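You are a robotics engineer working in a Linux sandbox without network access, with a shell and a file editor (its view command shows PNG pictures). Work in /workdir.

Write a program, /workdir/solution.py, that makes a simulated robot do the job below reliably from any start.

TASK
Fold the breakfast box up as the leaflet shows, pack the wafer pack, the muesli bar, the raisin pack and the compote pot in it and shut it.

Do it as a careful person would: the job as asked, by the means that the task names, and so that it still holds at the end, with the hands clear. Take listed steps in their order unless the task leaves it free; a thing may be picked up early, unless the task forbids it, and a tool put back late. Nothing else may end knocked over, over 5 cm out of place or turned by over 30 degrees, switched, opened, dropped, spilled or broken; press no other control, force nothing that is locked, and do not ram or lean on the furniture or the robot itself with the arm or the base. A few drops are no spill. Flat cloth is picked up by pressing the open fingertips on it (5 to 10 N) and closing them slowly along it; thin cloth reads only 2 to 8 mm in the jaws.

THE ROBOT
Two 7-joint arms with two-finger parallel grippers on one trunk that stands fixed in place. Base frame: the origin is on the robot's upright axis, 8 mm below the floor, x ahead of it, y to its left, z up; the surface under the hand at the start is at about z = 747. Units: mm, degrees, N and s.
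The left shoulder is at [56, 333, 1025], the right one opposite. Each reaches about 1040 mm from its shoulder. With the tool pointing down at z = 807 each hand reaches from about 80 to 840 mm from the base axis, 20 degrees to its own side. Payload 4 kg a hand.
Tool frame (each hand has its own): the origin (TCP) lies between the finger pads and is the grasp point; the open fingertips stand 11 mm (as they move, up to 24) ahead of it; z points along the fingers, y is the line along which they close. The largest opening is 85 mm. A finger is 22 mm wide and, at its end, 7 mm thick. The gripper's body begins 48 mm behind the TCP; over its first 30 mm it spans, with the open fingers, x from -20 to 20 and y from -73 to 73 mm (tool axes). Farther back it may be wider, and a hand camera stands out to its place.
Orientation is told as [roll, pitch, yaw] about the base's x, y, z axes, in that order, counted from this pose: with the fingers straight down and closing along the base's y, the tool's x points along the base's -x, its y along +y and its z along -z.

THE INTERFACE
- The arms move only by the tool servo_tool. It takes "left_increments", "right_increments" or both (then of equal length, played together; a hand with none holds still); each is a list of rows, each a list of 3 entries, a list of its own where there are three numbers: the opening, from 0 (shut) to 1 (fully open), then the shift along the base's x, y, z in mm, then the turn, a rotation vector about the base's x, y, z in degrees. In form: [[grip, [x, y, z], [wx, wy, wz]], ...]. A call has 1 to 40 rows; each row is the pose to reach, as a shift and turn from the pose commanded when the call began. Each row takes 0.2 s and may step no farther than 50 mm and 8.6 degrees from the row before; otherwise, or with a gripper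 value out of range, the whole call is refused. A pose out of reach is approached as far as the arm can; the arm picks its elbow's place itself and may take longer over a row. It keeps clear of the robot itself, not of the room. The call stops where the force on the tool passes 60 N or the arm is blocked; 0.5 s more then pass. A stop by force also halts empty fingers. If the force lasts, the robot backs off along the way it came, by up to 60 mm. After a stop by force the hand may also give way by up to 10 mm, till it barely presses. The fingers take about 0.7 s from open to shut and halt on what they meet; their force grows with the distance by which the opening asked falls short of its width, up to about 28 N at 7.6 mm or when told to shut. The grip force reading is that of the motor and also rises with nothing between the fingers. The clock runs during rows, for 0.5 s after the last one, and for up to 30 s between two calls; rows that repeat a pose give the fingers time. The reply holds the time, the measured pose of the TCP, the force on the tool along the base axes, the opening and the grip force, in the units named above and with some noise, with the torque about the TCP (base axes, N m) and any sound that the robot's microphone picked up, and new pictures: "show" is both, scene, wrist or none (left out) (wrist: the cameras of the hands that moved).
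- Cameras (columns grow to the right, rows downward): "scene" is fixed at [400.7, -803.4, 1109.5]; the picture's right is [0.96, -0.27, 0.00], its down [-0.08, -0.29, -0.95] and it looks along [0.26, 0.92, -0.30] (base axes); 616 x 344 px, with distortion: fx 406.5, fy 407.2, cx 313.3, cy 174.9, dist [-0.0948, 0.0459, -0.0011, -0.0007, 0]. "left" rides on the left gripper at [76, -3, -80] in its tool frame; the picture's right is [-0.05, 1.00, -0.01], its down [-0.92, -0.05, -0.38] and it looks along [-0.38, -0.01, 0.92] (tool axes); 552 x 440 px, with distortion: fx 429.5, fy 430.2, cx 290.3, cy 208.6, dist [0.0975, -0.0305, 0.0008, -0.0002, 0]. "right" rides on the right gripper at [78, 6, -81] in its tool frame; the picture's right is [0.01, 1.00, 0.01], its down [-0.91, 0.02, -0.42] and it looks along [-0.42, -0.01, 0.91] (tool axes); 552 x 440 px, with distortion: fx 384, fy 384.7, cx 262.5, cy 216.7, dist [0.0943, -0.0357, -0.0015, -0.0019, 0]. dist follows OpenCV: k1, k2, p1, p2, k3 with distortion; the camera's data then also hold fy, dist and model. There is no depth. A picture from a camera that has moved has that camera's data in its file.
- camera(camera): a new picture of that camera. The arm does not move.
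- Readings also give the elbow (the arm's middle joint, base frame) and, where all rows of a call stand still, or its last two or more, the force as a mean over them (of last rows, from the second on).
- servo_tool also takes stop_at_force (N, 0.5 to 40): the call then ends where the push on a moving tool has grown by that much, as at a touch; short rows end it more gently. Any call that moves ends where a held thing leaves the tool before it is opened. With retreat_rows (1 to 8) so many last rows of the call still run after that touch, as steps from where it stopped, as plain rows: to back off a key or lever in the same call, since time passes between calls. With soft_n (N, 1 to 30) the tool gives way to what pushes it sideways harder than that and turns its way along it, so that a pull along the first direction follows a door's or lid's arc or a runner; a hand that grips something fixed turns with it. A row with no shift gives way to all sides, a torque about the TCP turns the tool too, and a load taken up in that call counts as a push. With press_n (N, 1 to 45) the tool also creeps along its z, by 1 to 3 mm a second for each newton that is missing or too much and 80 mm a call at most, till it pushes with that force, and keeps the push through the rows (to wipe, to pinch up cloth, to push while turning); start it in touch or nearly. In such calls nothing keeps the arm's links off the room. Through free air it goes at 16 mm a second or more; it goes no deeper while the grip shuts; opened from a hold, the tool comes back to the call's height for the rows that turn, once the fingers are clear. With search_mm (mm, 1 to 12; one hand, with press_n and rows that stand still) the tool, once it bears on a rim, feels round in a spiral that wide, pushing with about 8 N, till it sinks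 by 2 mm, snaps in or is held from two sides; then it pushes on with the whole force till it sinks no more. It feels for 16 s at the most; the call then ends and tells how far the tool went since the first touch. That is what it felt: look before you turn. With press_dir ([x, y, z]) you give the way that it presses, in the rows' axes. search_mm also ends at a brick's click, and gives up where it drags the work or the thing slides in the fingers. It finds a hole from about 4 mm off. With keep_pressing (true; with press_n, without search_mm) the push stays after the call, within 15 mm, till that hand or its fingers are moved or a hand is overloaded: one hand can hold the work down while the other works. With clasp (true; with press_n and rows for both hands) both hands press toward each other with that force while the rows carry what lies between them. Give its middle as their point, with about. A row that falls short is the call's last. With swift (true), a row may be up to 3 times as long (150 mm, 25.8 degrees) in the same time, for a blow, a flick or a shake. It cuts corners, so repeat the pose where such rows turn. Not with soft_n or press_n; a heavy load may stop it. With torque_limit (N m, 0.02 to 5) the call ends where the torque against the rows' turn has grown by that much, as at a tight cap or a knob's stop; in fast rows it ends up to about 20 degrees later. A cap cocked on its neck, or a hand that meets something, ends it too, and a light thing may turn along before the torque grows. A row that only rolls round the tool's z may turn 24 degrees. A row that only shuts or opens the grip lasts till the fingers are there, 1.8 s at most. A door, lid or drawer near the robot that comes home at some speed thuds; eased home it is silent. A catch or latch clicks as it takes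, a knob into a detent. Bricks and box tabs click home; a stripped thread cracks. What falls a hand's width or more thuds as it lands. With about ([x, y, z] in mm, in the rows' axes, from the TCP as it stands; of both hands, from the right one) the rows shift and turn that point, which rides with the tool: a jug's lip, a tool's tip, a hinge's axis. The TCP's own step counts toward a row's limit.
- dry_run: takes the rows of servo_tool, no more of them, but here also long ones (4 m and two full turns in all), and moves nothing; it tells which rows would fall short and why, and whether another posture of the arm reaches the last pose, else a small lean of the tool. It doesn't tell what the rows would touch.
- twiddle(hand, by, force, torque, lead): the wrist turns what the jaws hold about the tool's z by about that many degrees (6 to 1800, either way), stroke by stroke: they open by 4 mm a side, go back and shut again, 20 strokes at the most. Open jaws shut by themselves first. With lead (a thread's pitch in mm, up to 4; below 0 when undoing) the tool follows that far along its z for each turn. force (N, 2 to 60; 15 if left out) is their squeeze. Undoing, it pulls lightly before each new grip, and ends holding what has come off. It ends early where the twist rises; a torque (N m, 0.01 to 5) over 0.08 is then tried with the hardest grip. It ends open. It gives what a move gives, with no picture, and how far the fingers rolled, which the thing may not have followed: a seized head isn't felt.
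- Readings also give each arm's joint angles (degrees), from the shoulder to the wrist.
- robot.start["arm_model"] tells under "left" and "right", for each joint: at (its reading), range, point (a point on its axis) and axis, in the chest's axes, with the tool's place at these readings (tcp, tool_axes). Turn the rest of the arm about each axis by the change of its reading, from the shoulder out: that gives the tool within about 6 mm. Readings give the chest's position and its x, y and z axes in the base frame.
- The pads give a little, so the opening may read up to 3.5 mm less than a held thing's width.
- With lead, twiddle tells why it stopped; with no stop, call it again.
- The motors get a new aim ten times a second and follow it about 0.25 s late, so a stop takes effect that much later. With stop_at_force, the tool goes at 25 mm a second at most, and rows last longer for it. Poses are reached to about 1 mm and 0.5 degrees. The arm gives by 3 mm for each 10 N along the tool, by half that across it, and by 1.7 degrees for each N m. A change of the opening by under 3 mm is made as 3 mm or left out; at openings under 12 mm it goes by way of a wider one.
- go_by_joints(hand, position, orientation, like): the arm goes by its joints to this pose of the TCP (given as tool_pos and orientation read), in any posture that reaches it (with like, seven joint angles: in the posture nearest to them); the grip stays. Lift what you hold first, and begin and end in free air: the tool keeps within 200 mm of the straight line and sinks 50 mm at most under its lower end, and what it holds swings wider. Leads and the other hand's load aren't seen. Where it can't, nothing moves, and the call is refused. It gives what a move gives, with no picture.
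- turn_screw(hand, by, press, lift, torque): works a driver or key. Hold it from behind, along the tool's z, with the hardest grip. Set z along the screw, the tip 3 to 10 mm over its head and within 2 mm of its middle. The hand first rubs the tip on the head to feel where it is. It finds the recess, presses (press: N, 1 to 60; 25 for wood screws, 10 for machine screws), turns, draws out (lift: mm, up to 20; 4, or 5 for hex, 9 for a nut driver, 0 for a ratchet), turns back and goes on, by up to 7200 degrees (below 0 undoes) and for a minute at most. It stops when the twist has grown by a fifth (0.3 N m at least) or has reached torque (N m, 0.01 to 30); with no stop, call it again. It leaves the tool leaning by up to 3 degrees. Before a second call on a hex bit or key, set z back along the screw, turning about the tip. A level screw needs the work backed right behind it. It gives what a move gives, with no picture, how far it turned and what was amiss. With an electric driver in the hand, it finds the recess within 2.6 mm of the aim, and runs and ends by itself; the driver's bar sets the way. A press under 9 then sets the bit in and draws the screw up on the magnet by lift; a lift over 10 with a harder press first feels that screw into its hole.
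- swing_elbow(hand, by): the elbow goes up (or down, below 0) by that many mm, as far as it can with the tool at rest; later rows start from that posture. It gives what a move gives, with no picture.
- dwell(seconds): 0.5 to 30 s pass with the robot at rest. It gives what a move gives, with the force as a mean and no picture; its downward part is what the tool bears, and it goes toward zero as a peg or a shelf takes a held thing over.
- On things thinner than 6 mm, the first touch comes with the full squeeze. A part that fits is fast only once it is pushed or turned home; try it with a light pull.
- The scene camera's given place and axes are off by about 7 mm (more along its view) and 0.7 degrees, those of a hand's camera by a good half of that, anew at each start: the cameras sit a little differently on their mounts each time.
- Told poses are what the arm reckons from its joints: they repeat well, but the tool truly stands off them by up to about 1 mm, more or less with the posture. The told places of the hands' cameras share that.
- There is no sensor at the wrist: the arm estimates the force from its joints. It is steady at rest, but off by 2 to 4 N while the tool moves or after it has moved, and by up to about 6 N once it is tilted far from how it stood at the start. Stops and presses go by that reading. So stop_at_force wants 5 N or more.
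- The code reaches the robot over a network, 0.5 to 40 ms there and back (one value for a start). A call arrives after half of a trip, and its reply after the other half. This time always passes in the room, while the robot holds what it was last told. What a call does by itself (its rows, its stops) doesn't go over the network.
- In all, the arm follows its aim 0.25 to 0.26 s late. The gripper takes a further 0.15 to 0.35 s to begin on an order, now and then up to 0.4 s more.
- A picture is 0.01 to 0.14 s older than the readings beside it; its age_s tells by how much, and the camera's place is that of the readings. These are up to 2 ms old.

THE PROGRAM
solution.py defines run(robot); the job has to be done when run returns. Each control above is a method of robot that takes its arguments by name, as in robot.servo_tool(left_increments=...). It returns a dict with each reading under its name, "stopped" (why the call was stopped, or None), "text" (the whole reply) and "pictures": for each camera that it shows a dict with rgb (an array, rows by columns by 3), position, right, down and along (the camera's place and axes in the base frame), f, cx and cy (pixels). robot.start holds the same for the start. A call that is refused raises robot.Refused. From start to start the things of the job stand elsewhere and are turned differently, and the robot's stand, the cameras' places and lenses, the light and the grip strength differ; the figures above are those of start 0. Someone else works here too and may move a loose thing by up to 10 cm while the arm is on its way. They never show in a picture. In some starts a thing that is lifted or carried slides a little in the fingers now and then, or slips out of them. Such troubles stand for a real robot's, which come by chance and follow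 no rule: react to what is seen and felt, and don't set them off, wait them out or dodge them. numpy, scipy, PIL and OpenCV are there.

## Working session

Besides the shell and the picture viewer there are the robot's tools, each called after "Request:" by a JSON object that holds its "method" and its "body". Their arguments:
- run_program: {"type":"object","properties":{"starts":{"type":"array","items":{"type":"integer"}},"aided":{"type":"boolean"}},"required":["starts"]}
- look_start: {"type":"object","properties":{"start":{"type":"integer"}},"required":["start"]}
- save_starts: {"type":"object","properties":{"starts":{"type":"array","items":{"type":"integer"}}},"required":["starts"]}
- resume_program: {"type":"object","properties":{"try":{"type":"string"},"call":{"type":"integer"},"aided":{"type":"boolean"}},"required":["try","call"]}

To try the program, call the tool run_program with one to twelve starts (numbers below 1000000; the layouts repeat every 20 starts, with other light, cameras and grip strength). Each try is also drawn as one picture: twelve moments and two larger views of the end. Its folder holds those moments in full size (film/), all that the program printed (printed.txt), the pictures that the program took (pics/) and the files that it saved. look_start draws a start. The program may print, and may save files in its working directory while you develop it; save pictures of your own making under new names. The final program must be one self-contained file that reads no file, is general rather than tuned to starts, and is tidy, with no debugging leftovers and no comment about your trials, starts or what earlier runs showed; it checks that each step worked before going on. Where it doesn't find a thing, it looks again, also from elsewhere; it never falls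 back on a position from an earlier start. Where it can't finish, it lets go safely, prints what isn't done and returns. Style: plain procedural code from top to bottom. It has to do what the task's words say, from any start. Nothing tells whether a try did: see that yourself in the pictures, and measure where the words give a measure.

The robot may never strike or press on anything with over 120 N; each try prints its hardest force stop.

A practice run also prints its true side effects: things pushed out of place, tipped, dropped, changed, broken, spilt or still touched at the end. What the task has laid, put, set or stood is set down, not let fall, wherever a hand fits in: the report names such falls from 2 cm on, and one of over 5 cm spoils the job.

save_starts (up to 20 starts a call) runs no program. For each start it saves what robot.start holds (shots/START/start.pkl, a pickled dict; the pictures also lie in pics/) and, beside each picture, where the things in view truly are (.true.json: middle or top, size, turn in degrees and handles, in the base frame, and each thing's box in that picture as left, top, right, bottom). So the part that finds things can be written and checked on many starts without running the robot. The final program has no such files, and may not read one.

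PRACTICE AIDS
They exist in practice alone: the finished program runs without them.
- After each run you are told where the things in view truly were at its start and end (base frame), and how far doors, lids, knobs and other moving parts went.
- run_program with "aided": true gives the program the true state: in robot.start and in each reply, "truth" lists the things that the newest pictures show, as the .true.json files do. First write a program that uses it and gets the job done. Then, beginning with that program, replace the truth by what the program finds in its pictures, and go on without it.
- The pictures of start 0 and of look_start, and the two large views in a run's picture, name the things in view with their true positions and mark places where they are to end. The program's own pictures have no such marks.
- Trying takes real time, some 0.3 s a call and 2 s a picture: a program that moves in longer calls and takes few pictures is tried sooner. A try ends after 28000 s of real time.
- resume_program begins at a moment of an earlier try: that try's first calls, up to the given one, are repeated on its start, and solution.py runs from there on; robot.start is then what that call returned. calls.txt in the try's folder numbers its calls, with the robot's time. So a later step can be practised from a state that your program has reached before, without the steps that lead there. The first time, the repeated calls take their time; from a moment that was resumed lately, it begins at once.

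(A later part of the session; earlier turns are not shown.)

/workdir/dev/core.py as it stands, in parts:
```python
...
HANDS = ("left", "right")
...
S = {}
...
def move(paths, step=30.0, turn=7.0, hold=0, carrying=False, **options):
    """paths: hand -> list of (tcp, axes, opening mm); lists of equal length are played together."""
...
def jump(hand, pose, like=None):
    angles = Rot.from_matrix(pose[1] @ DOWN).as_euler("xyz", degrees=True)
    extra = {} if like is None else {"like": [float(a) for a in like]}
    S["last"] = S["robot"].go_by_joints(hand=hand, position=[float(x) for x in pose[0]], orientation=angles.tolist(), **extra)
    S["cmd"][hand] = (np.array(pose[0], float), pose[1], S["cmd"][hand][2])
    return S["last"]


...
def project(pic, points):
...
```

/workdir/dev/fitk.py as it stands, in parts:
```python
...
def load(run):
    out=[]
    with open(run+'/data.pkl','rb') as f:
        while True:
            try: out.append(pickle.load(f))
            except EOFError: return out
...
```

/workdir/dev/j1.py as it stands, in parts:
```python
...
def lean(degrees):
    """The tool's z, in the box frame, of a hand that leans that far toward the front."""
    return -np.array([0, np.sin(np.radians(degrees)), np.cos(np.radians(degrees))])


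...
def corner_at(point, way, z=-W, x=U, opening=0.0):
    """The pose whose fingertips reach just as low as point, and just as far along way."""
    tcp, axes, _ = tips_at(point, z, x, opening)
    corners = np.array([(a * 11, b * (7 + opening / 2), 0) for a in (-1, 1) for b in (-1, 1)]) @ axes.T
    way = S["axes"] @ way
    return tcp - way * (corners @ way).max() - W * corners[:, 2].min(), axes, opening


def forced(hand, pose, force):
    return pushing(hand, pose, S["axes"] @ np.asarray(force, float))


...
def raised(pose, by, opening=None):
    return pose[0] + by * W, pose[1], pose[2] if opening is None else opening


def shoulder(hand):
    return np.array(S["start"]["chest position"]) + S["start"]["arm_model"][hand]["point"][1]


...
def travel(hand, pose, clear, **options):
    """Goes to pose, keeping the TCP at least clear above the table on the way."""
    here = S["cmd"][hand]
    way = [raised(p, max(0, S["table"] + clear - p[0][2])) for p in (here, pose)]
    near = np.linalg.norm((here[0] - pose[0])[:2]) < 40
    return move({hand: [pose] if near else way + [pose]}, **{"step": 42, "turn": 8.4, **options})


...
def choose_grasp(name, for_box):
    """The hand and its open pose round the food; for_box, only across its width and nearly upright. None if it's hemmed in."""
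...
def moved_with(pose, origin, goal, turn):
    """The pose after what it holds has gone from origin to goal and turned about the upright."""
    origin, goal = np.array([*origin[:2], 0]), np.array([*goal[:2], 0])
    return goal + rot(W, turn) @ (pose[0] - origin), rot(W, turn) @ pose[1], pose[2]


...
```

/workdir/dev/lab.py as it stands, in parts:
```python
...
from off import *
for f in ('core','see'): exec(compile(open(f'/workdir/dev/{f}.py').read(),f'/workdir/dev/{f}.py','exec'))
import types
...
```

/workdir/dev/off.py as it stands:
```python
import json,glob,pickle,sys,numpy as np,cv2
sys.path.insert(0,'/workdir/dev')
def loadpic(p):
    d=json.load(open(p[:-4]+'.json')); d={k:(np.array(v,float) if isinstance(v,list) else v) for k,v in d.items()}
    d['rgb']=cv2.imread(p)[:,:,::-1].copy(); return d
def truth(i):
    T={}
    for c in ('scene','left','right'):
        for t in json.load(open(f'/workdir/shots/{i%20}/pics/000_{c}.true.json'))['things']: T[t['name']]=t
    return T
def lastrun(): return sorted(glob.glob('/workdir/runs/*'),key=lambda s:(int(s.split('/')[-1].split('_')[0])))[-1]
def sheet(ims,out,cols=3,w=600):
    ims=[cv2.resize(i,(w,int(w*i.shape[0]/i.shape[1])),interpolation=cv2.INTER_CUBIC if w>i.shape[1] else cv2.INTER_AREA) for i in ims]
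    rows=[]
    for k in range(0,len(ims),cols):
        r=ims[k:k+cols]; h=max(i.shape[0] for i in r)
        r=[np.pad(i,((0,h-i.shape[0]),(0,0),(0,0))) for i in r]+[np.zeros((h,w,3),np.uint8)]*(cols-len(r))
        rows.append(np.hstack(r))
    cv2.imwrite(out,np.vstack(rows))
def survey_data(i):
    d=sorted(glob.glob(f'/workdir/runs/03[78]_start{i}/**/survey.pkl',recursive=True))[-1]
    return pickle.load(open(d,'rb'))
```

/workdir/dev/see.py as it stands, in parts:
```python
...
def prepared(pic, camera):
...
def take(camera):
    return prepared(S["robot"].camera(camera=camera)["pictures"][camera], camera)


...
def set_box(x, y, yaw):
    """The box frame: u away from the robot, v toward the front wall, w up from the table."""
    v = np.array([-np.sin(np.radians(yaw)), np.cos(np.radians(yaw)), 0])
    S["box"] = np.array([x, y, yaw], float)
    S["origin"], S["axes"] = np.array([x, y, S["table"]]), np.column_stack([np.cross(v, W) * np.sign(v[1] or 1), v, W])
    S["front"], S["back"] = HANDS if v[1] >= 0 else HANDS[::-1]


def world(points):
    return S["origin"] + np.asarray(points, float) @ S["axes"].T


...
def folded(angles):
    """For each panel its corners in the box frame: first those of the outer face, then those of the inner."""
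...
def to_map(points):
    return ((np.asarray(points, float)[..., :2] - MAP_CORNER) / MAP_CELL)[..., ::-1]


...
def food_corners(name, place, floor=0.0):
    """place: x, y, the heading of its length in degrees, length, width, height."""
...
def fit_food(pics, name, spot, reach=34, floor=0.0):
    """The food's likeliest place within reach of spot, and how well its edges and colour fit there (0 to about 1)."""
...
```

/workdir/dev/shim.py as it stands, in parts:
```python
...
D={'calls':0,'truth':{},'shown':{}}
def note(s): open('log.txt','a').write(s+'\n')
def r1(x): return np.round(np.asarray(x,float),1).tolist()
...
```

Request:
{"method": "run_program", "body": {"starts": [13,15], "aided": true}}

```text
start 13: the program ran to its end; ended at 187 s after 101 calls; force stops 0; side effects: bb waffles broken; picture: runs/038_start13/film.png
truly, at the start (base frame, mm): breakfast box middle [585.0, -26.0, 750.0], turned -151.0 degrees; wafer pack middle [500.0, 309.0, 760.0], turned 135.0 degrees; breakfast box inside top [585.0, -27.0, 751.0], turned -151.0 degrees; muesli bar middle [699.0, 399.0, 757.0], turned -58.0 degrees; raisin pack middle [934.0, -457.0, 759.0], turned -133.0 degrees; compote pot middle [528.0, -306.0, 761.0], turned -145.0 degrees; breakfast box right back ear middle [530.0, -183.0, 750.0], turned to 0.0 degrees (shut 90.0, open 0.0); breakfast box right side middle [476.0, -84.0, 750.0], turned to 0.0 degrees (shut 90.0, open 0.0); breakfast box right lid wing middle [593.0, -277.0, 750.0], turned to 0.0 degrees (shut 90.0, open 0.0); breakfast box inner wall middle [502.0, 126.0, 750.0], turned to -0.0 degrees (shut 90.0, open 0.0); breakfast box back wall middle [639.0, -125.0, 750.0], turned to -0.0 degrees (shut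 90.0, open 0.0); breakfast box wall top middle [516.0, 100.0, 750.0], turned to -0.0 degrees (shut 90.0, open 0.0); breakfast box front wall middle [531.0, 74.0, 750.0], turned to -0.0 degrees (shut 90.0, open 0.0); breakfast box lid middle [690.0, -220.0, 750.0], turned to 0.0 degrees (shut 90.0, open 0.0); breakfast box left front ear middle [639.0, 132.0, 750.0], turned to -0.0 degrees (shut 90.0, open 0.0); breakfast box right front ear middle [423.0, 15.0, 750.0], turned to -0.0 degrees (shut 90.0, open 0.0)
truly, at the end (base frame, mm): breakfast box middle [549.0, 94.0, 750.0], turned -176.0 degrees; wafer pack middle [440.0, 426.0, 760.0], turned 180.0 degrees; breakfast box inside top [549.0, 92.0, 751.0], turned -176.0 degrees; muesli bar middle [709.0, 456.0, 757.0], turned 0.0 degrees; compote pot middle [544.0, -447.0, 761.0], turned -145.0 degrees; breakfast box back wall middle [556.0, -19.0, 750.0], turned to 0.0 degrees (shut 90.0, open 0.0); breakfast box left back ear middle [679.0, -10.0, 750.0], turned to 0.0 degrees (shut 90.0, open 0.0); breakfast box right back ear middle [434.0, -27.0, 750.0], turned to 0.1 degrees (shut 90.0, open 0.0); breakfast box left side middle [671.0, 102.0, 750.0], turned to 0.0 degrees (shut 90.0, open 0.0); breakfast box right side middle [426.0, 85.0, 750.0], turned to 0.0 degrees (shut 90.0, open 0.0); breakfast box lid middle [564.0, -127.0, 750.0], turned to -0.0 degrees (shut 90.0, open 0.0); breakfast box front wall middle [541.0, 207.0, 750.0], turned to 0.0 degrees (shut 90.0, open 0.0); breakfast box right lid wing middle [451.0, -138.0, 750.0], turned to 0.0 degrees (shut 90.0, open 0.0); breakfast box wall top middle [539.0, 236.0, 750.0], turned to 0.0 degrees (shut 90.0, open 0.0); breakfast box left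 front ear middle [664.0, 214.0, 750.0], turned to 0.0 degrees (shut 90.0, open 0.0); breakfast box right front ear middle [418.0, 198.0, 750.0], turned to 0.0 degrees (shut 90.0, open 0.0)
truly, parts that move: breakfast box right back ear turns from 90 (shut) to 0 (open) degrees: 0 at the start, 0 to 0.1 on the way, 0.1 at the end; breakfast box right side turns from 90 (shut) to 0 (open) degrees: 0 at the start, 0 to 0 on the way, 0 at the end; breakfast box right lid wing turns from 90 (shut) to 0 (open) degrees: 0 at the start, 0 to 0 on the way, 0 at the end; breakfast box inner wall turns from 90 (shut) to 0 (open) degrees: -0 at the start, -0 to -0 on the way, -0 at the end; breakfast box back wall turns from 90 (shut) to 0 (open) degrees: -0 at the start, -0 to -0 on the way, 0 at the end; breakfast box wall top turns from 90 (shut) to 0 (open) degrees: -0 at the start, -0 to -0 on the way, 0 at the end; breakfast box front wall turns from 90 (shut) to 0 (open) degrees: -0 at the start, -0 to -0 on the way, 0 at the end; breakfast box lid turns from 90 (shut) to 0 (open) degrees: 0 at the start, 0 to 0 on the way, -0 at the end

start 15: the program ran to its end; ended at 215 s after 108 calls; force stops 0; side effects: none; picture: runs/038_start15/film.png
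truly, at the start (base frame, mm): breakfast box middle [673.0, 116.0, 732.0], turned 130.0 degrees; wafer pack middle [554.0, 357.0, 742.0], turned 101.0 degrees; breakfast box inside top [672.0, 115.0, 734.0], turned 130.0 degrees; muesli bar middle [666.0, 335.0, 741.0], turned -139.0 degrees; raisin pack middle [744.0, -443.0, 741.0], turned 76.0 degrees; compote pot middle [489.0, -300.0, 744.0], turned -87.0 degrees; breakfast box right back ear middle [508.0, 139.0, 732.0], turned to 0.0 degrees (shut 90.0, open 0.0); breakfast box right side middle [594.0, 211.0, 732.0], turned to 0.0 degrees (shut 90.0, open 0.0); breakfast box left lid wing middle [572.0, -114.0, 732.0], turned to 0.0 degrees (shut 90.0, open 0.0); breakfast box lid flap middle [423.0, -91.0, 732.0], turned to 0.0 degrees (shut 90.0, open 0.0); breakfast box right lid wing middle [428.0, 59.0, 732.0], turned to 0.0 degrees (shut 90.0, open 0.0); breakfast box lid middle [503.0, -25.0, 732.0], turned to 0.0 degrees (shut 90.0, open 0.0); breakfast box right front ear middle [681.0, 282.0, 732.0], turned to -0.0 degrees (shut 90.0, open 0.0); breakfast box back wall middle [586.0, 44.0, 732.0], turned to -0.0 degrees (shut 90.0, open 0.0); breakfast box left back ear middle [665.0, -51.0, 732.0], turned to 0.0 degrees (shut 90.0, open 0.0); breakfast box front wall middle [760.0, 188.0, 732.0], turned to -0.0 degrees (shut 90.0, open 0.0)
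truly, at the end (base frame, mm): breakfast box middle [578.0, 93.0, 732.0], turned 148.0 degrees; wafer pack middle [539.0, 469.0, 742.0], turned 180.0 degrees; breakfast box inside top [577.0, 92.0, 734.0], turned 148.0 degrees; muesli bar middle [638.0, 463.0, 752.0], turned 180.0 degrees; raisin pack middle [744.0, -443.0, 741.0], turned 76.0 degrees; compote pot middle [448.0, -434.0, 744.0], turned -87.0 degrees; breakfast box back wall middle [518.0, -3.0, 732.0], turned to -0.0 degrees (shut 90.0, open 0.0); breakfast box left back ear middle [623.0, -68.0, 732.0], turned to 0.0 degrees (shut 90.0, open 0.0); breakfast box left side middle [683.0, 28.0, 732.0], turned to 0.0 degrees (shut 90.0, open 0.0); breakfast box right back ear middle [414.0, 63.0, 732.0], turned to 0.0 degrees (shut 90.0, open 0.0); breakfast box right side middle [474.0, 158.0, 732.0], turned to 0.0 degrees (shut 90.0, open 0.0); breakfast box lid middle [461.0, -95.0, 732.0], turned to 0.0 degrees (shut 90.0, open 0.0); breakfast box front wall middle [638.0, 189.0, 732.0], turned to 0.0 degrees (shut 90.0, open 0.0); breakfast box left lid wing middle [555.0, -157.0, 732.0], turned to 0.0 degrees (shut 90.0, open 0.0); breakfast box right lid wing middle [364.0, -38.0, 732.0], turned to 0.0 degrees (shut 90.0, open 0.0); breakfast box wall top middle [654.0, 214.0, 732.0], turned to 0.0 degrees (shut 90.0, open 0.0)
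truly, parts that move: breakfast box right back ear turns from 90 (shut) to 0 (open) degrees: 0 at the start, 0 to 0 on the way, 0 at the end; breakfast box right side turns from 90 (shut) to 0 (open) degrees: 0 at the start, 0 to 0 on the way, 0 at the end; breakfast box left lid wing turns from 90 (shut) to 0 (open) degrees: 0 at the start, 0 to 0 on the way, 0 at the end; breakfast box lid flap turns from 90 (shut) to 0 (open) degrees: 0 at the start, 0 to 0 on the way, -0 at the end; breakfast box right lid wing turns from 90 (shut) to 0 (open) degrees: 0 at the start, 0 to 0 on the way, 0 at the end; breakfast box lid turns from 90 (shut) to 0 (open) degrees: 0 at the start, 0 to 0 on the way, 0 at the end; breakfast box right front ear turns from 90 (shut) to 0 (open) degrees: -0 at the start, -0 to -0 on the way, 0 at the end; breakfast box back wall turns from 90 (shut) to 0 (open) degrees: -0 at the start, -0 to -0 on the way, -0 at the end
```

```bash
cd /workdir && WD=135 ./G '^(b|==|XX|!!)|pick_up|set_down|slide' 038_start13 | grep -v "^f spot"; WD=135 ./G '^(b|==|XX|!!)|^f pick|set_down' 038_start15
```

```text
# 038_start13
b survey:9 c13 q=0.90 box[-1.9, -1.6, -2.4] 0.5
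b survey:17 c27 q=0.92 box[-0.1, -1.3, -1.5] 0.5
!! feel_table:3<survey:25 stopped in row 15 (right hand): the force on the tool changed by as much as was asked; the commanded pose now
b survey:29 c31 q=0.91 box[-0.2, -1.3, -0.5] 0.5
== survey c32 t=71
m pick_up:6<park:3 c33 t=74 l[86.2, 332.8, 86.5] F[-2, 0, -1] o85.2
f pick_up:8<park:3 c34 wafer  q=1.21 [501, 310, 135, 96, 43] uv[86.6, 334.0] err [1.2, 1.0] w-0.7
m pick_up:18<park:3 c35 t=76 l[86.5, 333.9, 37.2] F[-2, 1, 0] o60.5
m pick_up:19<park:3 c36 t=78 l[86.5, 333.5, 9.3] F[-1, 0, 1] o60.5
m pick_up:21<park:3 c37 t=80 l[86.6, 333.4, 6.1] F[-1, 0, 1] o40.0
m pick_up:22<park:3 c38 t=80 l[86.8, 333.9, 17.7] F[-3, -2, 0] o40.0
m set_down:5<park:12 c39 t=83 l[87.7, 465.3, 37.4] F[-2, 1, 2] o40.0
m set_down:9<park:12 c40 t=85 l[88.4, 465.0, 5.8] F[-3, 2, 4] o40.0
m pick_up:6<park:3 c44 t=93 l[302.6, 317.9, 88.5] F[-2, 1, 1] o85.2
f pick_up:8<park:3 c45 muesli q=1.18 [700, 400, 302, 109, 33] uv[304.1, 318.7] err [0.6, 1.4] w-0.8
m pick_up:18<park:3 c46 t=95 l[304.4, 319.0, 35.8] F[-2, 0, 1] o49.1
m pick_up:19<park:3 c47 t=97 l[304.2, 318.4, 8.0] F[-2, 1, 1] o49.1
m pick_up:21<park:3 c48 t=99 l[304.0, 318.2, 6.2] F[-2, 2, 1] o30.8
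m pick_up:22<park:3 c49 t=100 l[304.2, 318.2, 17.8] F[-3, 2, 0] o30.8
m set_down:5<park:12 c50 t=103 l[338.0, 363.3, 37.1] F[-1, 0, 1] o30.8
m set_down:9<park:12 c51 t=105 l[338.6, 363.3, 5.9] F[-2, 1, 3] o30.8
m pick_up:6<park:3 c55 t=113 r[-183.4, -218.8, 86.0] F[-1, 1, -1] o85.2
f pick_up:8<park:3 c56 compot q=1.26 [528, -305, 0, 50, 50] uv[-183.3, -219.1] err [-0.0, 1.2] w0.1
m pick_up:18<park:3 c57 t=114 r[-183.4, -219.5, 37.6] F[-2, 2, 1] o66.4
m pick_up:19<park:3 c58 t=116 r[-183.7, -219.4, 9.3] F[-1, 0, 1] o66.4
m pick_up:21<park:3 c59 t=118 r[-183.5, -219.2, 5.5] F[-1, 1, 2] o47.2
m pick_up:22<park:3 c60 t=118 r[-183.5, -218.7, 17.3] F[-1, 0, 1] o47.2
m set_down:5<park:12 c61 t=121 r[-237.0, -351.2, 36.7] F[-2, 2, -1] o47.2
m set_down:9<park:12 c62 t=123 r[-236.4, -351.2, 5.6] F[-3, 1, 3] o47.2
== make_room c66 t=129
m look_at_box:5<slide_blank:3 c67 t=133 r[42.2, -139.4, 293.4] F[-1, 2, 1] o85.2
b look_at_box:7<slide_blank:3 c68 q=0.76 box[-0.5, -2.2, -0.5] 0.6
m slide_blank:8 c69 t=135 r[0.2, -70.1, 14.0] F[-1, 1, 1] o85.2
m slide_blank:13 c70 t=137 r[60.1, -187.3, 2.2] F[-6, -1, 16] o85.5
m slide_blank:14 c71 t=140 r[2.2, -76.1, 1.1] F[1, -5, 13] o86.8
m slide_blank:15 c73 t=142 r[0.1, -70.1, 30.5] F[-1, 1, 0] o85.2
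m look_at_box:5<slide_blank:3 c74 t=145 r[42.3, -139.7, 294.3] F[-1, 2, 0] o85.2
b look_at_box:7<slide_blank:3 c75 q=0.67 box[0.0, -2.2, -0.5] -0.3
m slide_blank:8 c76 t=147 r[-0.5, -69.8, 13.5] F[-1, 1, 0] o85.2
m slide_blank:13 c77 t=149 r[2.8, -95.5, 2.2] F[-4, -2, 14] o85.5
m slide_blank:14 c78 t=151 r[1.8, -76.2, 1.1] F[0, -5, 14] o86.8
m slide_blank:15 c80 t=153 r[-0.5, -69.8, 29.8] F[-2, -1, 0] o85.2
m look_at_box:5<slide_blank:3 c81 t=156 r[42.5, -139.4, 293.8] F[-1, 1, 0] o85.2
b look_at_box:7<slide_blank:3 c82 q=0.69 box[-0.1, -2.5, -0.5] -0.1
m slide_blank:8 c83 t=159 r[0.5, -69.3, 14.6] F[-2, 0, 0] o85.2
m slide_blank:13 c84 t=161 r[-2.4, -80.3, 2.1] F[-5, -2, 15] o85.5
m slide_blank:14 c85 t=163 r[-0.1, -74.7, 1.4] F[-2, -5, 16] o86.8
m slide_blank:15 c87 t=165 r[-0.3, -69.9, 30.1] F[-2, 0, -1] o85.2
m look_at_box:5<slide_blank:3 c88 t=168 r[41.9, -140.0, 293.4] F[-1, 1, 0] o85.2
b look_at_box:7<slide_blank:3 c89 q=0.69 box[-0.4, -2.4, -0.5] -0.1
m slide_blank:8 c90 t=171 r[0.5, -70.5, 13.4] F[-3, 0, 1] o85.2
m slide_blank:13 c91 t=172 r[-3.7, -76.5, 2.1] F[-3, 0, 14] o85.5
m slide_blank:14 c92 t=174 r[-1.5, -74.3, 1.5] F[-4, -3, 16] o86.5
m slide_blank:15 c94 t=176 r[-0.5, -70.0, 30.1] F[-2, 1, 2] o85.2
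m look_at_box:5<slide_blank:3 c95 t=179 r[42.2, -139.2, 294.3] F[-3, 1, -1] o85.2
b look_at_box:7<slide_blank:3 c96 q=0.69 box[0.0, -2.4, -0.5] 0.1
m slide_blank:8 c97 t=181 r[-0.2, -69.9, 13.4] F[-2, 1, 2] o85.2
m slide_blank:13 c98 t=183 r[-4.5, -75.9, 2.1] F[-5, -1, 16] o85.5
m slide_blank:14 c99 t=185 r[-1.9, -73.4, 1.4] F[-3, -3, 15] o86.5
m slide_blank:15 c101 t=187 r[-0.5, -70.2, 30.1] F[-2, 1, 1] o85.2
XX slide_blank RuntimeError("the box couldn't be drawn into reach")
# 038_start15
b survey:9 c13 q=0.85 box[1.5, -0.7, -2.9] 0.4
!! survey:14 left hand out of reach, approached as far as the arm can: row 10 (row 10: joint 4 at its end (1 is at the shoulder); short
b survey:17 c27 q=0.87 box[-0.4, -0.1, -1.9] 0.6
!! feel_table:3<survey:25 stopped in row 14 (left hand): the force on the tool changed by as much as was asked; the commanded pose now 
!! feel_table:3<survey:25 stopped in row 14 (right hand): the force on the tool changed by as much as was asked; the commanded pose now
!! stand_back:1<survey:26 right hand out of reach, approached as far as the arm can: row 5 (row 5: joint 4 at its end (1 is at the shou
b survey:29 c35 q=0.86 box[-0.4, -0.2, -0.4] 0.6
== survey c36 t=85
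f pick_up:8<park:3 c38 wafer  q=1.22 [556, 355, 101, 101, 45] uv[-259.5, 61.3] err [2.0, -1.8] w-0.7
m set_down:5<park:12 c43 t=100 l[-356.6, 121.6, 37.3] F[4, 1, 2] o43.6
m set_down:9<park:12 c44 t=102 l[-356.4, 122.5, 5.9] F[0, 2, 4] o43.6
f pick_up:8<park:3 c49 muesli q=1.17 [666, 336, 221, 113, 35] uv[-174.9, 134.1] err [-0.0, 1.0] w-0.4
m set_down:5<park:12 c54 t=118 l[-291.2, 192.5, 37.6] F[0, 0, 1] o32.8
m set_down:9<park:12 c55 t=120 l[-291.1, 191.9, 16.2] F[2, 0, 2] o32.8
!! set_down:9<park:12 stopped in row 7 (left hand): the force on the tool changed by as much as was asked; the commanded pose now lies 
f pick_up:8<park:3 c60 compot q=1.28 [489, -301, 0, 49, 49] uv[204.9, -406.8] err [0.2, -0.8] w0.3
m set_down:5<park:12 c65 t=138 r[282.1, -523.6, 37.8] F[-1, 1, 0] o47.2
m set_down:9<park:12 c66 t=140 r[282.2, -523.6, 5.3] F[0, 1, 2] o47.5
== make_room c70 t=146
b look_at_box:7<slide_blank:3 c72 q=0.83 box[-0.1, -2.2, -0.4] 0.5
b look_at_box:7<slide_blank:3 c78 q=0.00 box[57.4, -0.5, -0.4] -41.4
b look_at_box:11<slide_blank:3 c78 q=0.71 box[0.2, -1.7, -0.4] -0.1
b look_at_box:7<slide_blank:3 c80 q=0.77 box[-0.0, -2.1, -0.4] 0.1
b look_at_box:7<slide_blank:3 c86 q=0.00 box[40.0, 0.0, -0.4] -38.3
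b look_at_box:11<slide_blank:3 c86 q=0.69 box[0.0, -1.4, -0.4] 0.2
b look_at_box:7<slide_blank:3 c88 q=0.74 box[-0.1, -2.1, -0.4] 0.4
b look_at_box:7<slide_blank:3 c94 q=0.00 box[37.6, -4.1, -0.4] -40.9
b look_at_box:11<slide_blank:3 c94 q=0.69 box[0.4, -1.4, -0.4] -0.3
b look_at_box:7<slide_blank:3 c96 q=0.71 box[0.4, -2.2, -0.4] -0.2
b look_at_box:7<slide_blank:3 c102 q=0.00 box[31.7, -3.7, -0.4] -39.1
b look_at_box:11<slide_blank:3 c102 q=0.66 box[-0.1, -1.5, -0.4] 0.3
b look_at_box:7<slide_blank:3 c104 q=0.69 box[-1.1, -2.0, -0.4] 0.5
XX slide_blank RuntimeError("the box couldn't be drawn into reach")
```

```bash
cd /workdir && WD=135 ./G '^m slide' 038_start15 | head -9; cat > dev/lab2.py <<'EOF'
import sys,time,zlib,types; sys.path.insert(0,'/workdir/dev')
from off import *
for f in ('core','see','j1','j2'): exec(compile(open(f'/workdir/dev/{f}.py').read(),f'/workdir/dev/{f}.py','exec'))
def state(run,stage):
    S.clear(); S.update(pickle.loads(zlib.decompress(open(f'/workdir/runs/{run}/state_{stage}.pkl','rb').read())))
def takes(run):
    out=[]
    with open(f'/workdir/runs/{run}/takes.pkl','rb') as f:
        while True:
            try: out.append(pickle.load(f))
            except EOFError: return out
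def restore(t):
    import copy
    S.update(copy.deepcopy(t['S'])); S['last']=t['last']
    if 'box' in S: set_box(*S['box'])
    p=dict(t['pic']); p['rgb']=cv2.imdecode(t['png'],1); p['position']=p['told'][0]; p['right'],p['down'],p['along']=p['told'][1]
    return prepared(p,t['camera'])
def draw_box(p,k=2,col=(0,0,255),im=None,only=None):
    im=cv2.resize(p['rgb'][:,:,::-1],None,fx=k,fy=k,interpolation=cv2.INTER_CUBIC) if im is None else im
    for n,c in folded(S['angles']).items():
        if only is None or n in only: cv2.polylines(im,[np.round(((project(p,world(c[len(c)//2:]))+.5)*k-.5)*16).clip(-1e5,1e5).astype(np.int32)],True,col,1,cv2.LINE_AA,4)
    return im
def true_name(n):
    far,near=('left','right') if S['front']=='left' else ('right','left')
    return 'breakfast box '+n.replace('far',far).replace('near',near).replace('wing','lid wing').replace('flap','lid flap')
def map_image():
    im=np.dstack([S['top']*150+S['inside']*40]*3).astype(np.uint8)
    if 'busy' in S: im[S['busy'],2]+=60
    for c in folded({}).values(): cv2.polylines(im,[to_map(world(c)).astype(np.int32)],True,(0,90,160),1)
    for n,p in S['food'].items(): cv2.fillConvexPoly(im,cv2.convexHull(to_map(food_corners(n,p)).astype(np.int32)),(255,0,0))
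    for h in HANDS: cv2.circle(im,tuple(map(int,to_map(shoulder(h)))),330,(0,160,0),1)
    return im[::-1,::-1].copy()
EOF
python3 - <<'EOF'
exec(open('/workdir/dev/lab2.py').read())
ims=[]
for r in ('038_start13','038_start15'):
    state(r,'make_room'); ims.append(map_image()); print(S['goal'])
    T=takes(r); ims+=[restore(t)['rgb'][:,:,::-1] for t in T[:2]]
sheet(ims,'/workdir/tmp/a.png',3,560)
EOF
```

```text
# 038_start15
m slide_blank:8 c73 t=152 r[-0.1, -70.0, 13.8] F[-1, 0, 0] o85.3
m slide_blank:13 c74 t=153 r[65.1, -28.1, 2.5] F[-2, 0, 14] o85.7
m slide_blank:14 c75 t=158 r[1.9, -70.6, 1.3] F[5, 3, 10] o87.1
m slide_blank:15 c76 t=160 r[-0.3, -69.6, 30.0] F[0, 0, -2] o85.3
m slide_blank:8 c81 t=167 r[-0.1, -69.9, 13.8] F[-1, 0, -1] o85.3
m slide_blank:13 c82 t=169 r[0.9, -57.6, 2.6] F[-1, -1, 16] o85.7
m slide_blank:14 c83 t=172 r[1.2, -69.6, 1.8] F[3, 2, 11] o86.8
m slide_blank:15 c84 t=174 r[0.4, -70.0, 29.4] F[1, 1, -1] o85.3
[555. 100.   0.]
[555. 100. 360.]
```

View /workdir/tmp/a.png

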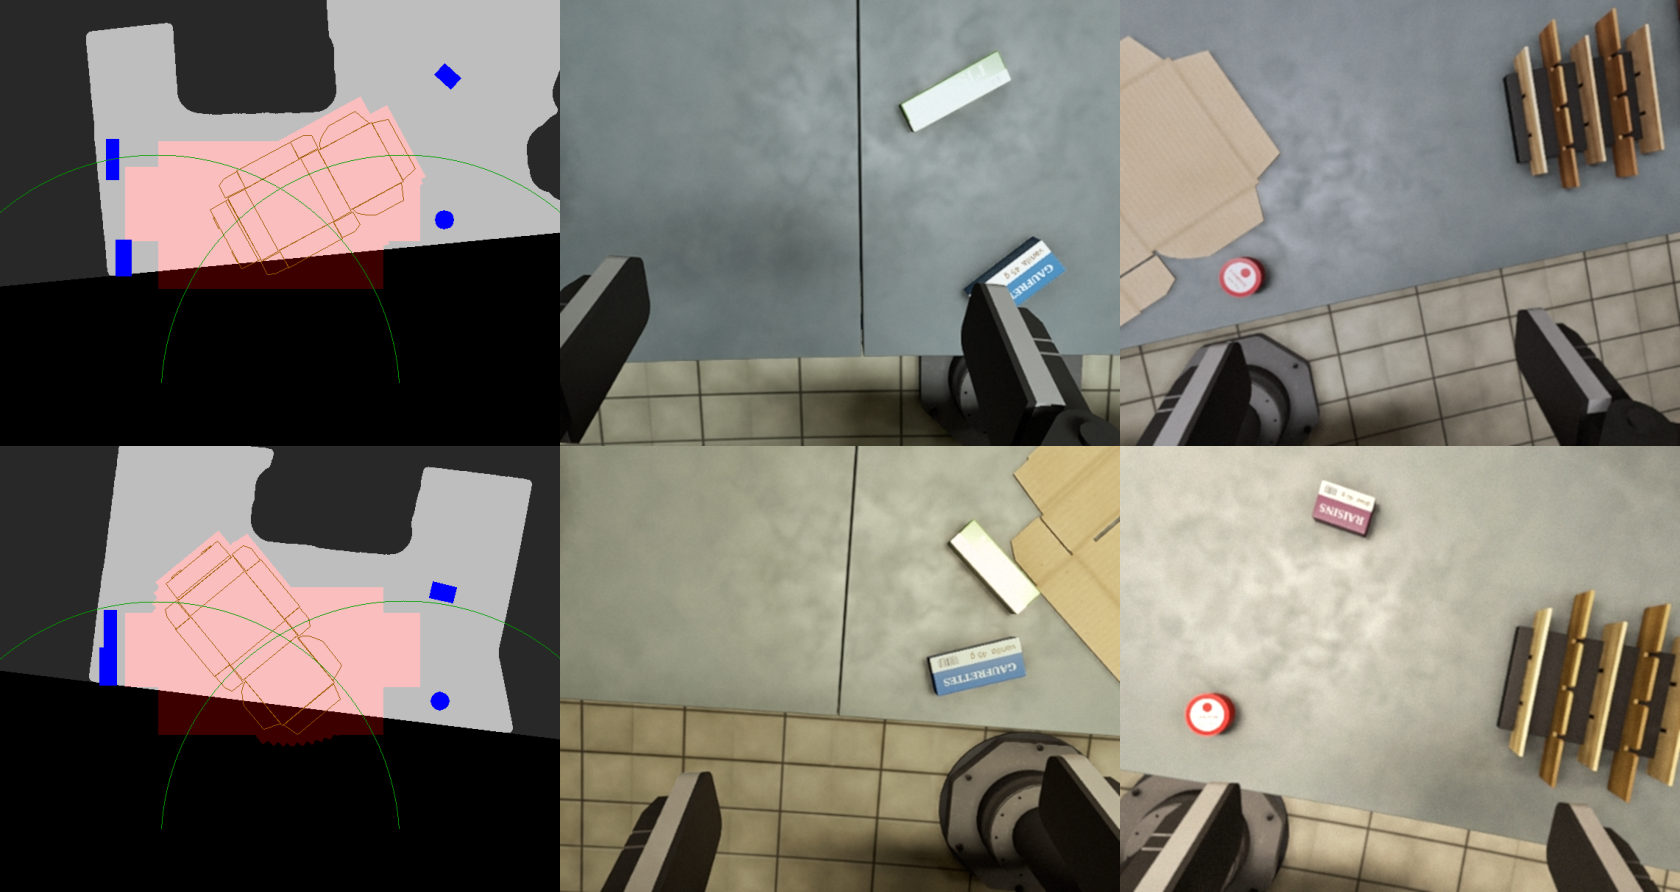

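```bash
cd /workdir && python3 - <<'EOF'
s=open('M').read()
s=s.replace("a.add_argument('-u');","a.add_argument('-u'); a.add_argument('-e');").replace("['shim']))","['shim'])+([a.e] if a.e else []))")
open('M','w').write(s)
EOF
cat > dev/x1.py <<'EOF'
def tb():
    S['robot'].camera(camera='scene'); b=D['truth']['breakfast box']; set_box(*b['centre'][:2],b['yaw']+180)
def xp():
    h='right'; sg=-1
    for f,step,ln in ((5,10,0),(10,10,0),(25,10,0),(10,3,0),(10,10,25),(10,10,-25),(25,10,25),(3,10,0)):
        tb(); p=world([0,-70,0]); y=S['box'][2]; z=lean(ln*sg)
        travel(h,corner_at([0,-70,14],0*V,z),60)
        move({h:forced(h,corner_at([0,-70,2.5],0*V,z),-f*W)},step=5); F0=S['last'][h+'_contact_force']; a=np.array(S['last'][h+'_tool_pos'])
        move({h:forced(h,corner_at([0,-70+60*sg,2.5],0*V,z),-f*W+.4*f*sg*V)},step=step); F=S['last'][h+'_contact_force']; a=np.array(S['last'][h+'_tool_pos'])-a
        move({h:raised(S['cmd'][h],40)}); tb()
        note(f"X f{f} step{step} ln{ln} F0{r1(F0@S['axes'])} F{r1(F@S['axes'])} tool{r1(a@S['axes'])} card{r1((world([0,-70,0])-p)@S['axes'])} {S['box'][2]-y}"); sg=-sg
STEPS=[make_room,xp]
EOF
./M -e x1 -r 038_start15 make_room
```

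```text
try 038_start15 call 70
```

Request:
{"method": "resume_program", "body": {"try": "038_start15", "call": 70, "aided": true}}

```text
start 15: the program ran to its end; ended at 197 s after 49 calls; force stops 0; side effects: none; picture: runs/039_start15/film.png
truly, at the start (base frame, mm): breakfast box middle [673.0, 116.0, 732.0], turned 130.0 degrees; wafer pack middle [554.0, 357.0, 742.0], turned 101.0 degrees; breakfast box inside top [672.0, 115.0, 734.0], turned 130.0 degrees; muesli bar middle [666.0, 335.0, 741.0], turned -139.0 degrees; raisin pack middle [744.0, -443.0, 741.0], turned 76.0 degrees; compote pot middle [489.0, -300.0, 744.0], turned -87.0 degrees; breakfast box right back ear middle [508.0, 139.0, 732.0], turned to 0.0 degrees (shut 90.0, open 0.0); breakfast box right side middle [594.0, 211.0, 732.0], turned to 0.0 degrees (shut 90.0, open 0.0); breakfast box left lid wing middle [572.0, -114.0, 732.0], turned to 0.0 degrees (shut 90.0, open 0.0); breakfast box lid flap middle [423.0, -91.0, 732.0], turned to 0.0 degrees (shut 90.0, open 0.0); breakfast box right lid wing middle [428.0, 59.0, 732.0], turned to 0.0 degrees (shut 90.0, open 0.0); breakfast box lid middle [503.0, -25.0, 732.0], turned to 0.0 degrees (shut 90.0, open 0.0); breakfast box right front ear middle [681.0, 282.0, 732.0], turned to -0.0 degrees (shut 90.0, open 0.0); breakfast box back wall middle [586.0, 44.0, 732.0], turned to -0.0 degrees (shut 90.0, open 0.0); breakfast box left back ear middle [665.0, -51.0, 732.0], turned to 0.0 degrees (shut 90.0, open 0.0); breakfast box front wall middle [760.0, 188.0, 732.0], turned to -0.0 degrees (shut 90.0, open 0.0)
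truly, at the end (base frame, mm): breakfast box middle [660.0, 103.0, 732.0], turned 129.0 degrees; wafer pack middle [539.0, 469.0, 742.0], turned 180.0 degrees; breakfast box inside top [659.0, 102.0, 734.0], turned 129.0 degrees; muesli bar middle [638.0, 463.0, 752.0], turned 180.0 degrees; raisin pack middle [744.0, -443.0, 741.0], turned 76.0 degrees; compote pot middle [448.0, -434.0, 744.0], turned -87.0 degrees; breakfast box back wall middle [571.0, 32.0, 732.0], turned to 0.0 degrees (shut 90.0, open 0.0); breakfast box right side middle [583.0, 199.0, 732.0], turned to 0.1 degrees (shut 90.0, open 0.0); breakfast box left side middle [737.0, 7.0, 732.0], turned to 0.0 degrees (shut 90.0, open 0.0); breakfast box right back ear middle [495.0, 129.0, 732.0], turned to 0.0 degrees (shut 90.0, open 0.0); breakfast box left back ear middle [648.0, -63.0, 732.0], turned to 0.0 degrees (shut 90.0, open 0.0); breakfast box front wall middle [748.0, 173.0, 732.0], turned to 0.0 degrees (shut 90.0, open 0.0); breakfast box lid middle [487.0, -35.0, 732.0], turned to -0.0 degrees (shut 90.0, open 0.0); breakfast box wall top middle [772.0, 192.0, 732.0], turned to 0.0 degrees (shut 90.0, open 0.0); breakfast box right front ear middle [671.0, 269.0, 732.0], turned to 0.0 degrees (shut 90.0, open 0.0); breakfast box left front ear middle [825.0, 77.0, 732.0], turned to 0.0 degrees (shut 90.0, open 0.0)
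truly, parts that move: breakfast box right back ear turns from 90 (shut) to 0 (open) degrees: 0 at the start, 0 to 0 on the way, 0 at the end; breakfast box right side turns from 90 (shut) to 0 (open) degrees: 0 at the start, 0 to 0.1 on the way, 0.1 at the end; breakfast box left lid wing turns from 90 (shut) to 0 (open) degrees: 0 at the start, 0 to 0 on the way, 0 at the end; breakfast box lid flap turns from 90 (shut) to 0 (open) degrees: 0 at the start, 0 to 0 on the way, 0 at the end; breakfast box right lid wing turns from 90 (shut) to 0 (open) degrees: 0 at the start, 0 to 0 on the way, 0 at the end; breakfast box lid turns from 90 (shut) to 0 (open) degrees: 0 at the start, 0 to 0 on the way, -0 at the end; breakfast box right front ear turns from 90 (shut) to 0 (open) degrees: -0 at the start, -0 to -0 on the way, 0 at the end; breakfast box back wall turns from 90 (shut) to 0 (open) degrees: -0 at the start, -0 to -0 on the way, 0 at the end
```

```bash
cd /workdir && ./G '^(X|!!)'
```

```text
# 039_start15
X f5 step10 ln0 F0[-2.3, -0.3, 4.1] F[-0.9, 3.7, 4.9] tool[1.5, -60.0, 0.1] card[0.5, -43.9, 0.0] -1.0
X f10 step10 ln0 F0[-0.4, -1.2, 10.0] F[-1.3, -3.2, 8.6] tool[-0.2, 61.3, 0.0] card[0.2, 52.6, 0.0] 0.0
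X f25 step10 ln0 F0[-0.1, -2.1, 23.0] F[-1.3, 10.0, 22.8] tool[-0.4, -58.3, 0.5] card[-0.2, -59.0, 0.0] 0.0
X f10 step3 ln0 F0[-1.3, -3.0, 11.3] F[-0.1, -4.1, 8.3] tool[0.7, 60.7, -0.1] card[0.8, 53.9, 0.0] 1.0
X f10 step10 ln25 F0[-0.2, -1.9, 8.4] F[-0.9, 2.8, 7.0] tool[0.3, -59.2, 0.3] card[-0.1, -51.1, 0.0] -1.0
X f10 step10 ln-25 F0[-0.6, -1.1, 6.6] F[-0.1, -4.2, 5.7] tool[-0.3, 60.8, 0.2] card[-0.6, 53.3, 0.0] 0.0
X f25 step10 ln25 F0[-0.3, -3.4, 20.6] F[-1.3, 8.6, 19.5] tool[-0.3, -59.1, 0.2] card[0.9, -62.5, 0.0] 0.0
X f3 step10 ln0 F0[-0.2, -0.5, 3.5] F[-0.3, -2.2, 1.9] tool[0.2, 60.1, 0.2] card[0.2, 38.4, 0.0] 0.0
```

```bash
cd /workdir && cat > dev/x1.py <<'EOF'
def xp():
    n='wafer pack'; h,pose=choose_grasp(n,False); travel(h,raised(pose,70,85.0),100)
    pl,q=fit_food([take(h)],n,S['food'][n],30); pose=moved_with(pose,S['food'][n],pl,0); w=pl[4]; note('X '+str(D['truth'][n])+f' {w}')
    move({h:pose},step=10)
    for d in (-2,-1,-.5,0,.5,1,1.5,2,3,4,6):
        p=(*pose[:2],w-d); r=move({h:p},hold=2); s=f"X d{d} o{r[h+'_opening']} g{r[h+'_grip_force']}"
        r=move({h:raised(p,10)},step=5,hold=5,carrying=True); S['robot'].camera(camera=h); t=D['truth'][n]
        note(s+f" | o{r[h+'_opening']} g{r[h+'_grip_force']} {t['centre']} {[k for k in t if k not in ('centre','name','size','yaw','box')]}")
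        move({h:p},step=5); move({h:pose},hold=2)
STEPS=[survey,xp]
EOF
./M -e x1 -r 038_start13 survey
```

```text
try 038_start13 call 32
```

Request:
{"method": "resume_program", "body": {"try": "038_start13", "call": 32, "aided": true}}

```text
start 13: the program ran to its end; ended at 144 s after 59 calls; force stops 0; side effects: bb waffles broken; picture: runs/040_start13/film.png
truly, at the start (base frame, mm): breakfast box middle [585.0, -26.0, 750.0], turned -151.0 degrees; wafer pack middle [500.0, 309.0, 760.0], turned 135.0 degrees; breakfast box inside top [585.0, -27.0, 751.0], turned -151.0 degrees; muesli bar middle [699.0, 399.0, 757.0], turned -58.0 degrees; raisin pack middle [934.0, -457.0, 759.0], turned -133.0 degrees; compote pot middle [528.0, -306.0, 761.0], turned -145.0 degrees; breakfast box right back ear middle [530.0, -183.0, 750.0], turned to 0.0 degrees (shut 90.0, open 0.0); breakfast box right side middle [476.0, -84.0, 750.0], turned to 0.0 degrees (shut 90.0, open 0.0); breakfast box right lid wing middle [593.0, -277.0, 750.0], turned to 0.0 degrees (shut 90.0, open 0.0); breakfast box inner wall middle [502.0, 126.0, 750.0], turned to -0.0 degrees (shut 90.0, open 0.0); breakfast box back wall middle [639.0, -125.0, 750.0], turned to -0.0 degrees (shut 90.0, open 0.0); breakfast box wall top middle [516.0, 100.0, 750.0], turned to -0.0 degrees (shut 90.0, open 0.0); breakfast box front wall middle [531.0, 74.0, 750.0], turned to -0.0 degrees (shut 90.0, open 0.0); breakfast box lid middle [690.0, -220.0, 750.0], turned to 0.0 degrees (shut 90.0, open 0.0); breakfast box left front ear middle [639.0, 132.0, 750.0], turned to -0.0 degrees (shut 90.0, open 0.0); breakfast box right front ear middle [423.0, 15.0, 750.0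], turned to -0.0 degrees (shut 90.0, open 0.0)
truly, at the end (base frame, mm): breakfast box middle [585.0, -26.0, 750.0], turned -151.0 degrees; wafer pack middle [500.0, 311.0, 760.0], turned 135.0 degrees; breakfast box inside top [585.0, -27.0, 751.0], turned -151.0 degrees; muesli bar middle [699.0, 399.0, 757.0], turned -58.0 degrees; raisin pack middle [934.0, -457.0, 759.0], turned -133.0 degrees; compote pot middle [528.0, -306.0, 761.0], turned -145.0 degrees; breakfast box inner wall middle [502.0, 126.0, 750.0], turned to 0.0 degrees (shut 90.0, open 0.0); breakfast box wall top middle [516.0, 100.0, 750.0], turned to 0.0 degrees (shut 90.0, open 0.0); breakfast box left front ear middle [639.0, 132.0, 750.0], turned to -0.0 degrees (shut 90.0, open 0.0); breakfast box front wall middle [531.0, 74.0, 750.0], turned to -0.0 degrees (shut 90.0, open 0.0); breakfast box right front ear middle [423.0, 15.0, 750.0], turned to -0.0 degrees (shut 90.0, open 0.0); breakfast box left side middle [693.0, 33.0, 750.0], turned to 0.0 degrees (shut 90.0, open 0.0); breakfast box right lid wing middle [593.0, -277.0, 750.0], turned to 0.0 degrees (shut 90.0, open 0.0); breakfast box right side middle [476.0, -84.0, 750.0], turned to 0.0 degrees (shut 90.0, open 0.0); breakfast box right back ear middle [530.0, -183.0, 750.0], turned to 0.0 degrees (shut 90.0, open 0.0); breakfast box lid flap middle [740.0, -311.0, 750.0], turned to 0.0 degrees (shut 90.0, open 0.0)
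truly, parts that move: breakfast box right back ear turns from 90 (shut) to 0 (open) degrees: 0 at the start, 0 to 0 on the way, 0 at the end; breakfast box right side turns from 90 (shut) to 0 (open) degrees: 0 at the start, 0 to 0 on the way, 0 at the end; breakfast box right lid wing turns from 90 (shut) to 0 (open) degrees: 0 at the start, 0 to 0 on the way, 0 at the end; breakfast box inner wall turns from 90 (shut) to 0 (open) degrees: -0 at the start, -0 to -0 on the way, 0 at the end; breakfast box back wall turns from 90 (shut) to 0 (open) degrees: -0 at the start, -0 to -0 on the way, 0 at the end; breakfast box wall top turns from 90 (shut) to 0 (open) degrees: -0 at the start, -0 to -0 on the way, 0 at the end; breakfast box front wall turns from 90 (shut) to 0 (open) degrees: -0 at the start, -0 to -0 on the way, -0 at the end; breakfast box lid turns from 90 (shut) to 0 (open) degrees: 0 at the start, 0 to 0 on the way, -0 at the end
```

```bash
cd /workdir && WD=400 ./G '^(X|!!)'
```

```text
# 040_start13
X {'name': 'wafer pack', 'centre': [500.0, 309.0, 760.0], 'size': [98.0, 44.0, 23.0], 'yaw': 135.0, 'tilt': 0, 'foot_top_z': [748.0, 771.0]} 43.2615
X d-2 o45.2 g0.0 | o45.2 g0.1 [502.0, 310.0, 760.0] ['tilt', 'foot_top_z']
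X d-1 o44.5 g0.7 | o44.5 g0.2 [501.0, 310.0, 760.0] ['tilt', 'foot_top_z']
X d-0.5 o44.5 g0.0 | o44.5 g0.1 [501.0, 311.0, 760.0] ['tilt', 'foot_top_z']
X d0 o43.9 g2.0 | o43.9 g2.1 [501.0, 311.0, 769.0] ['tilt', 'foot_top_z']
X d0.5 o43.6 g3.7 | o43.6 g3.4 [501.0, 311.0, 770.0] ['tilt', 'foot_top_z']
X d1 o43.6 g4.6 | o43.6 g3.5 [501.0, 311.0, 770.0] ['tilt', 'foot_top_z']
X d1.5 o43.2 g6.8 | o43.2 g6.6 [501.0, 311.0, 770.0] ['tilt', 'foot_top_z']
X d2 o43.2 g7.7 | o43.2 g8.1 [501.0, 310.0, 770.0] ['tilt', 'foot_top_z']
X d3 o42.0 g8.7 | o42.0 g8.6 [500.0, 311.0, 769.0] ['tilt', 'foot_top_z']
X d4 o41.2 g9.8 | o41.2 g9.3 [500.0, 311.0, 769.0] ['tilt', 'foot_top_z']
X d6 o39.6 g10.0 | o39.6 g10.7 [501.0, 311.0, 769.0] ['tilt', 'foot_top_z']
```

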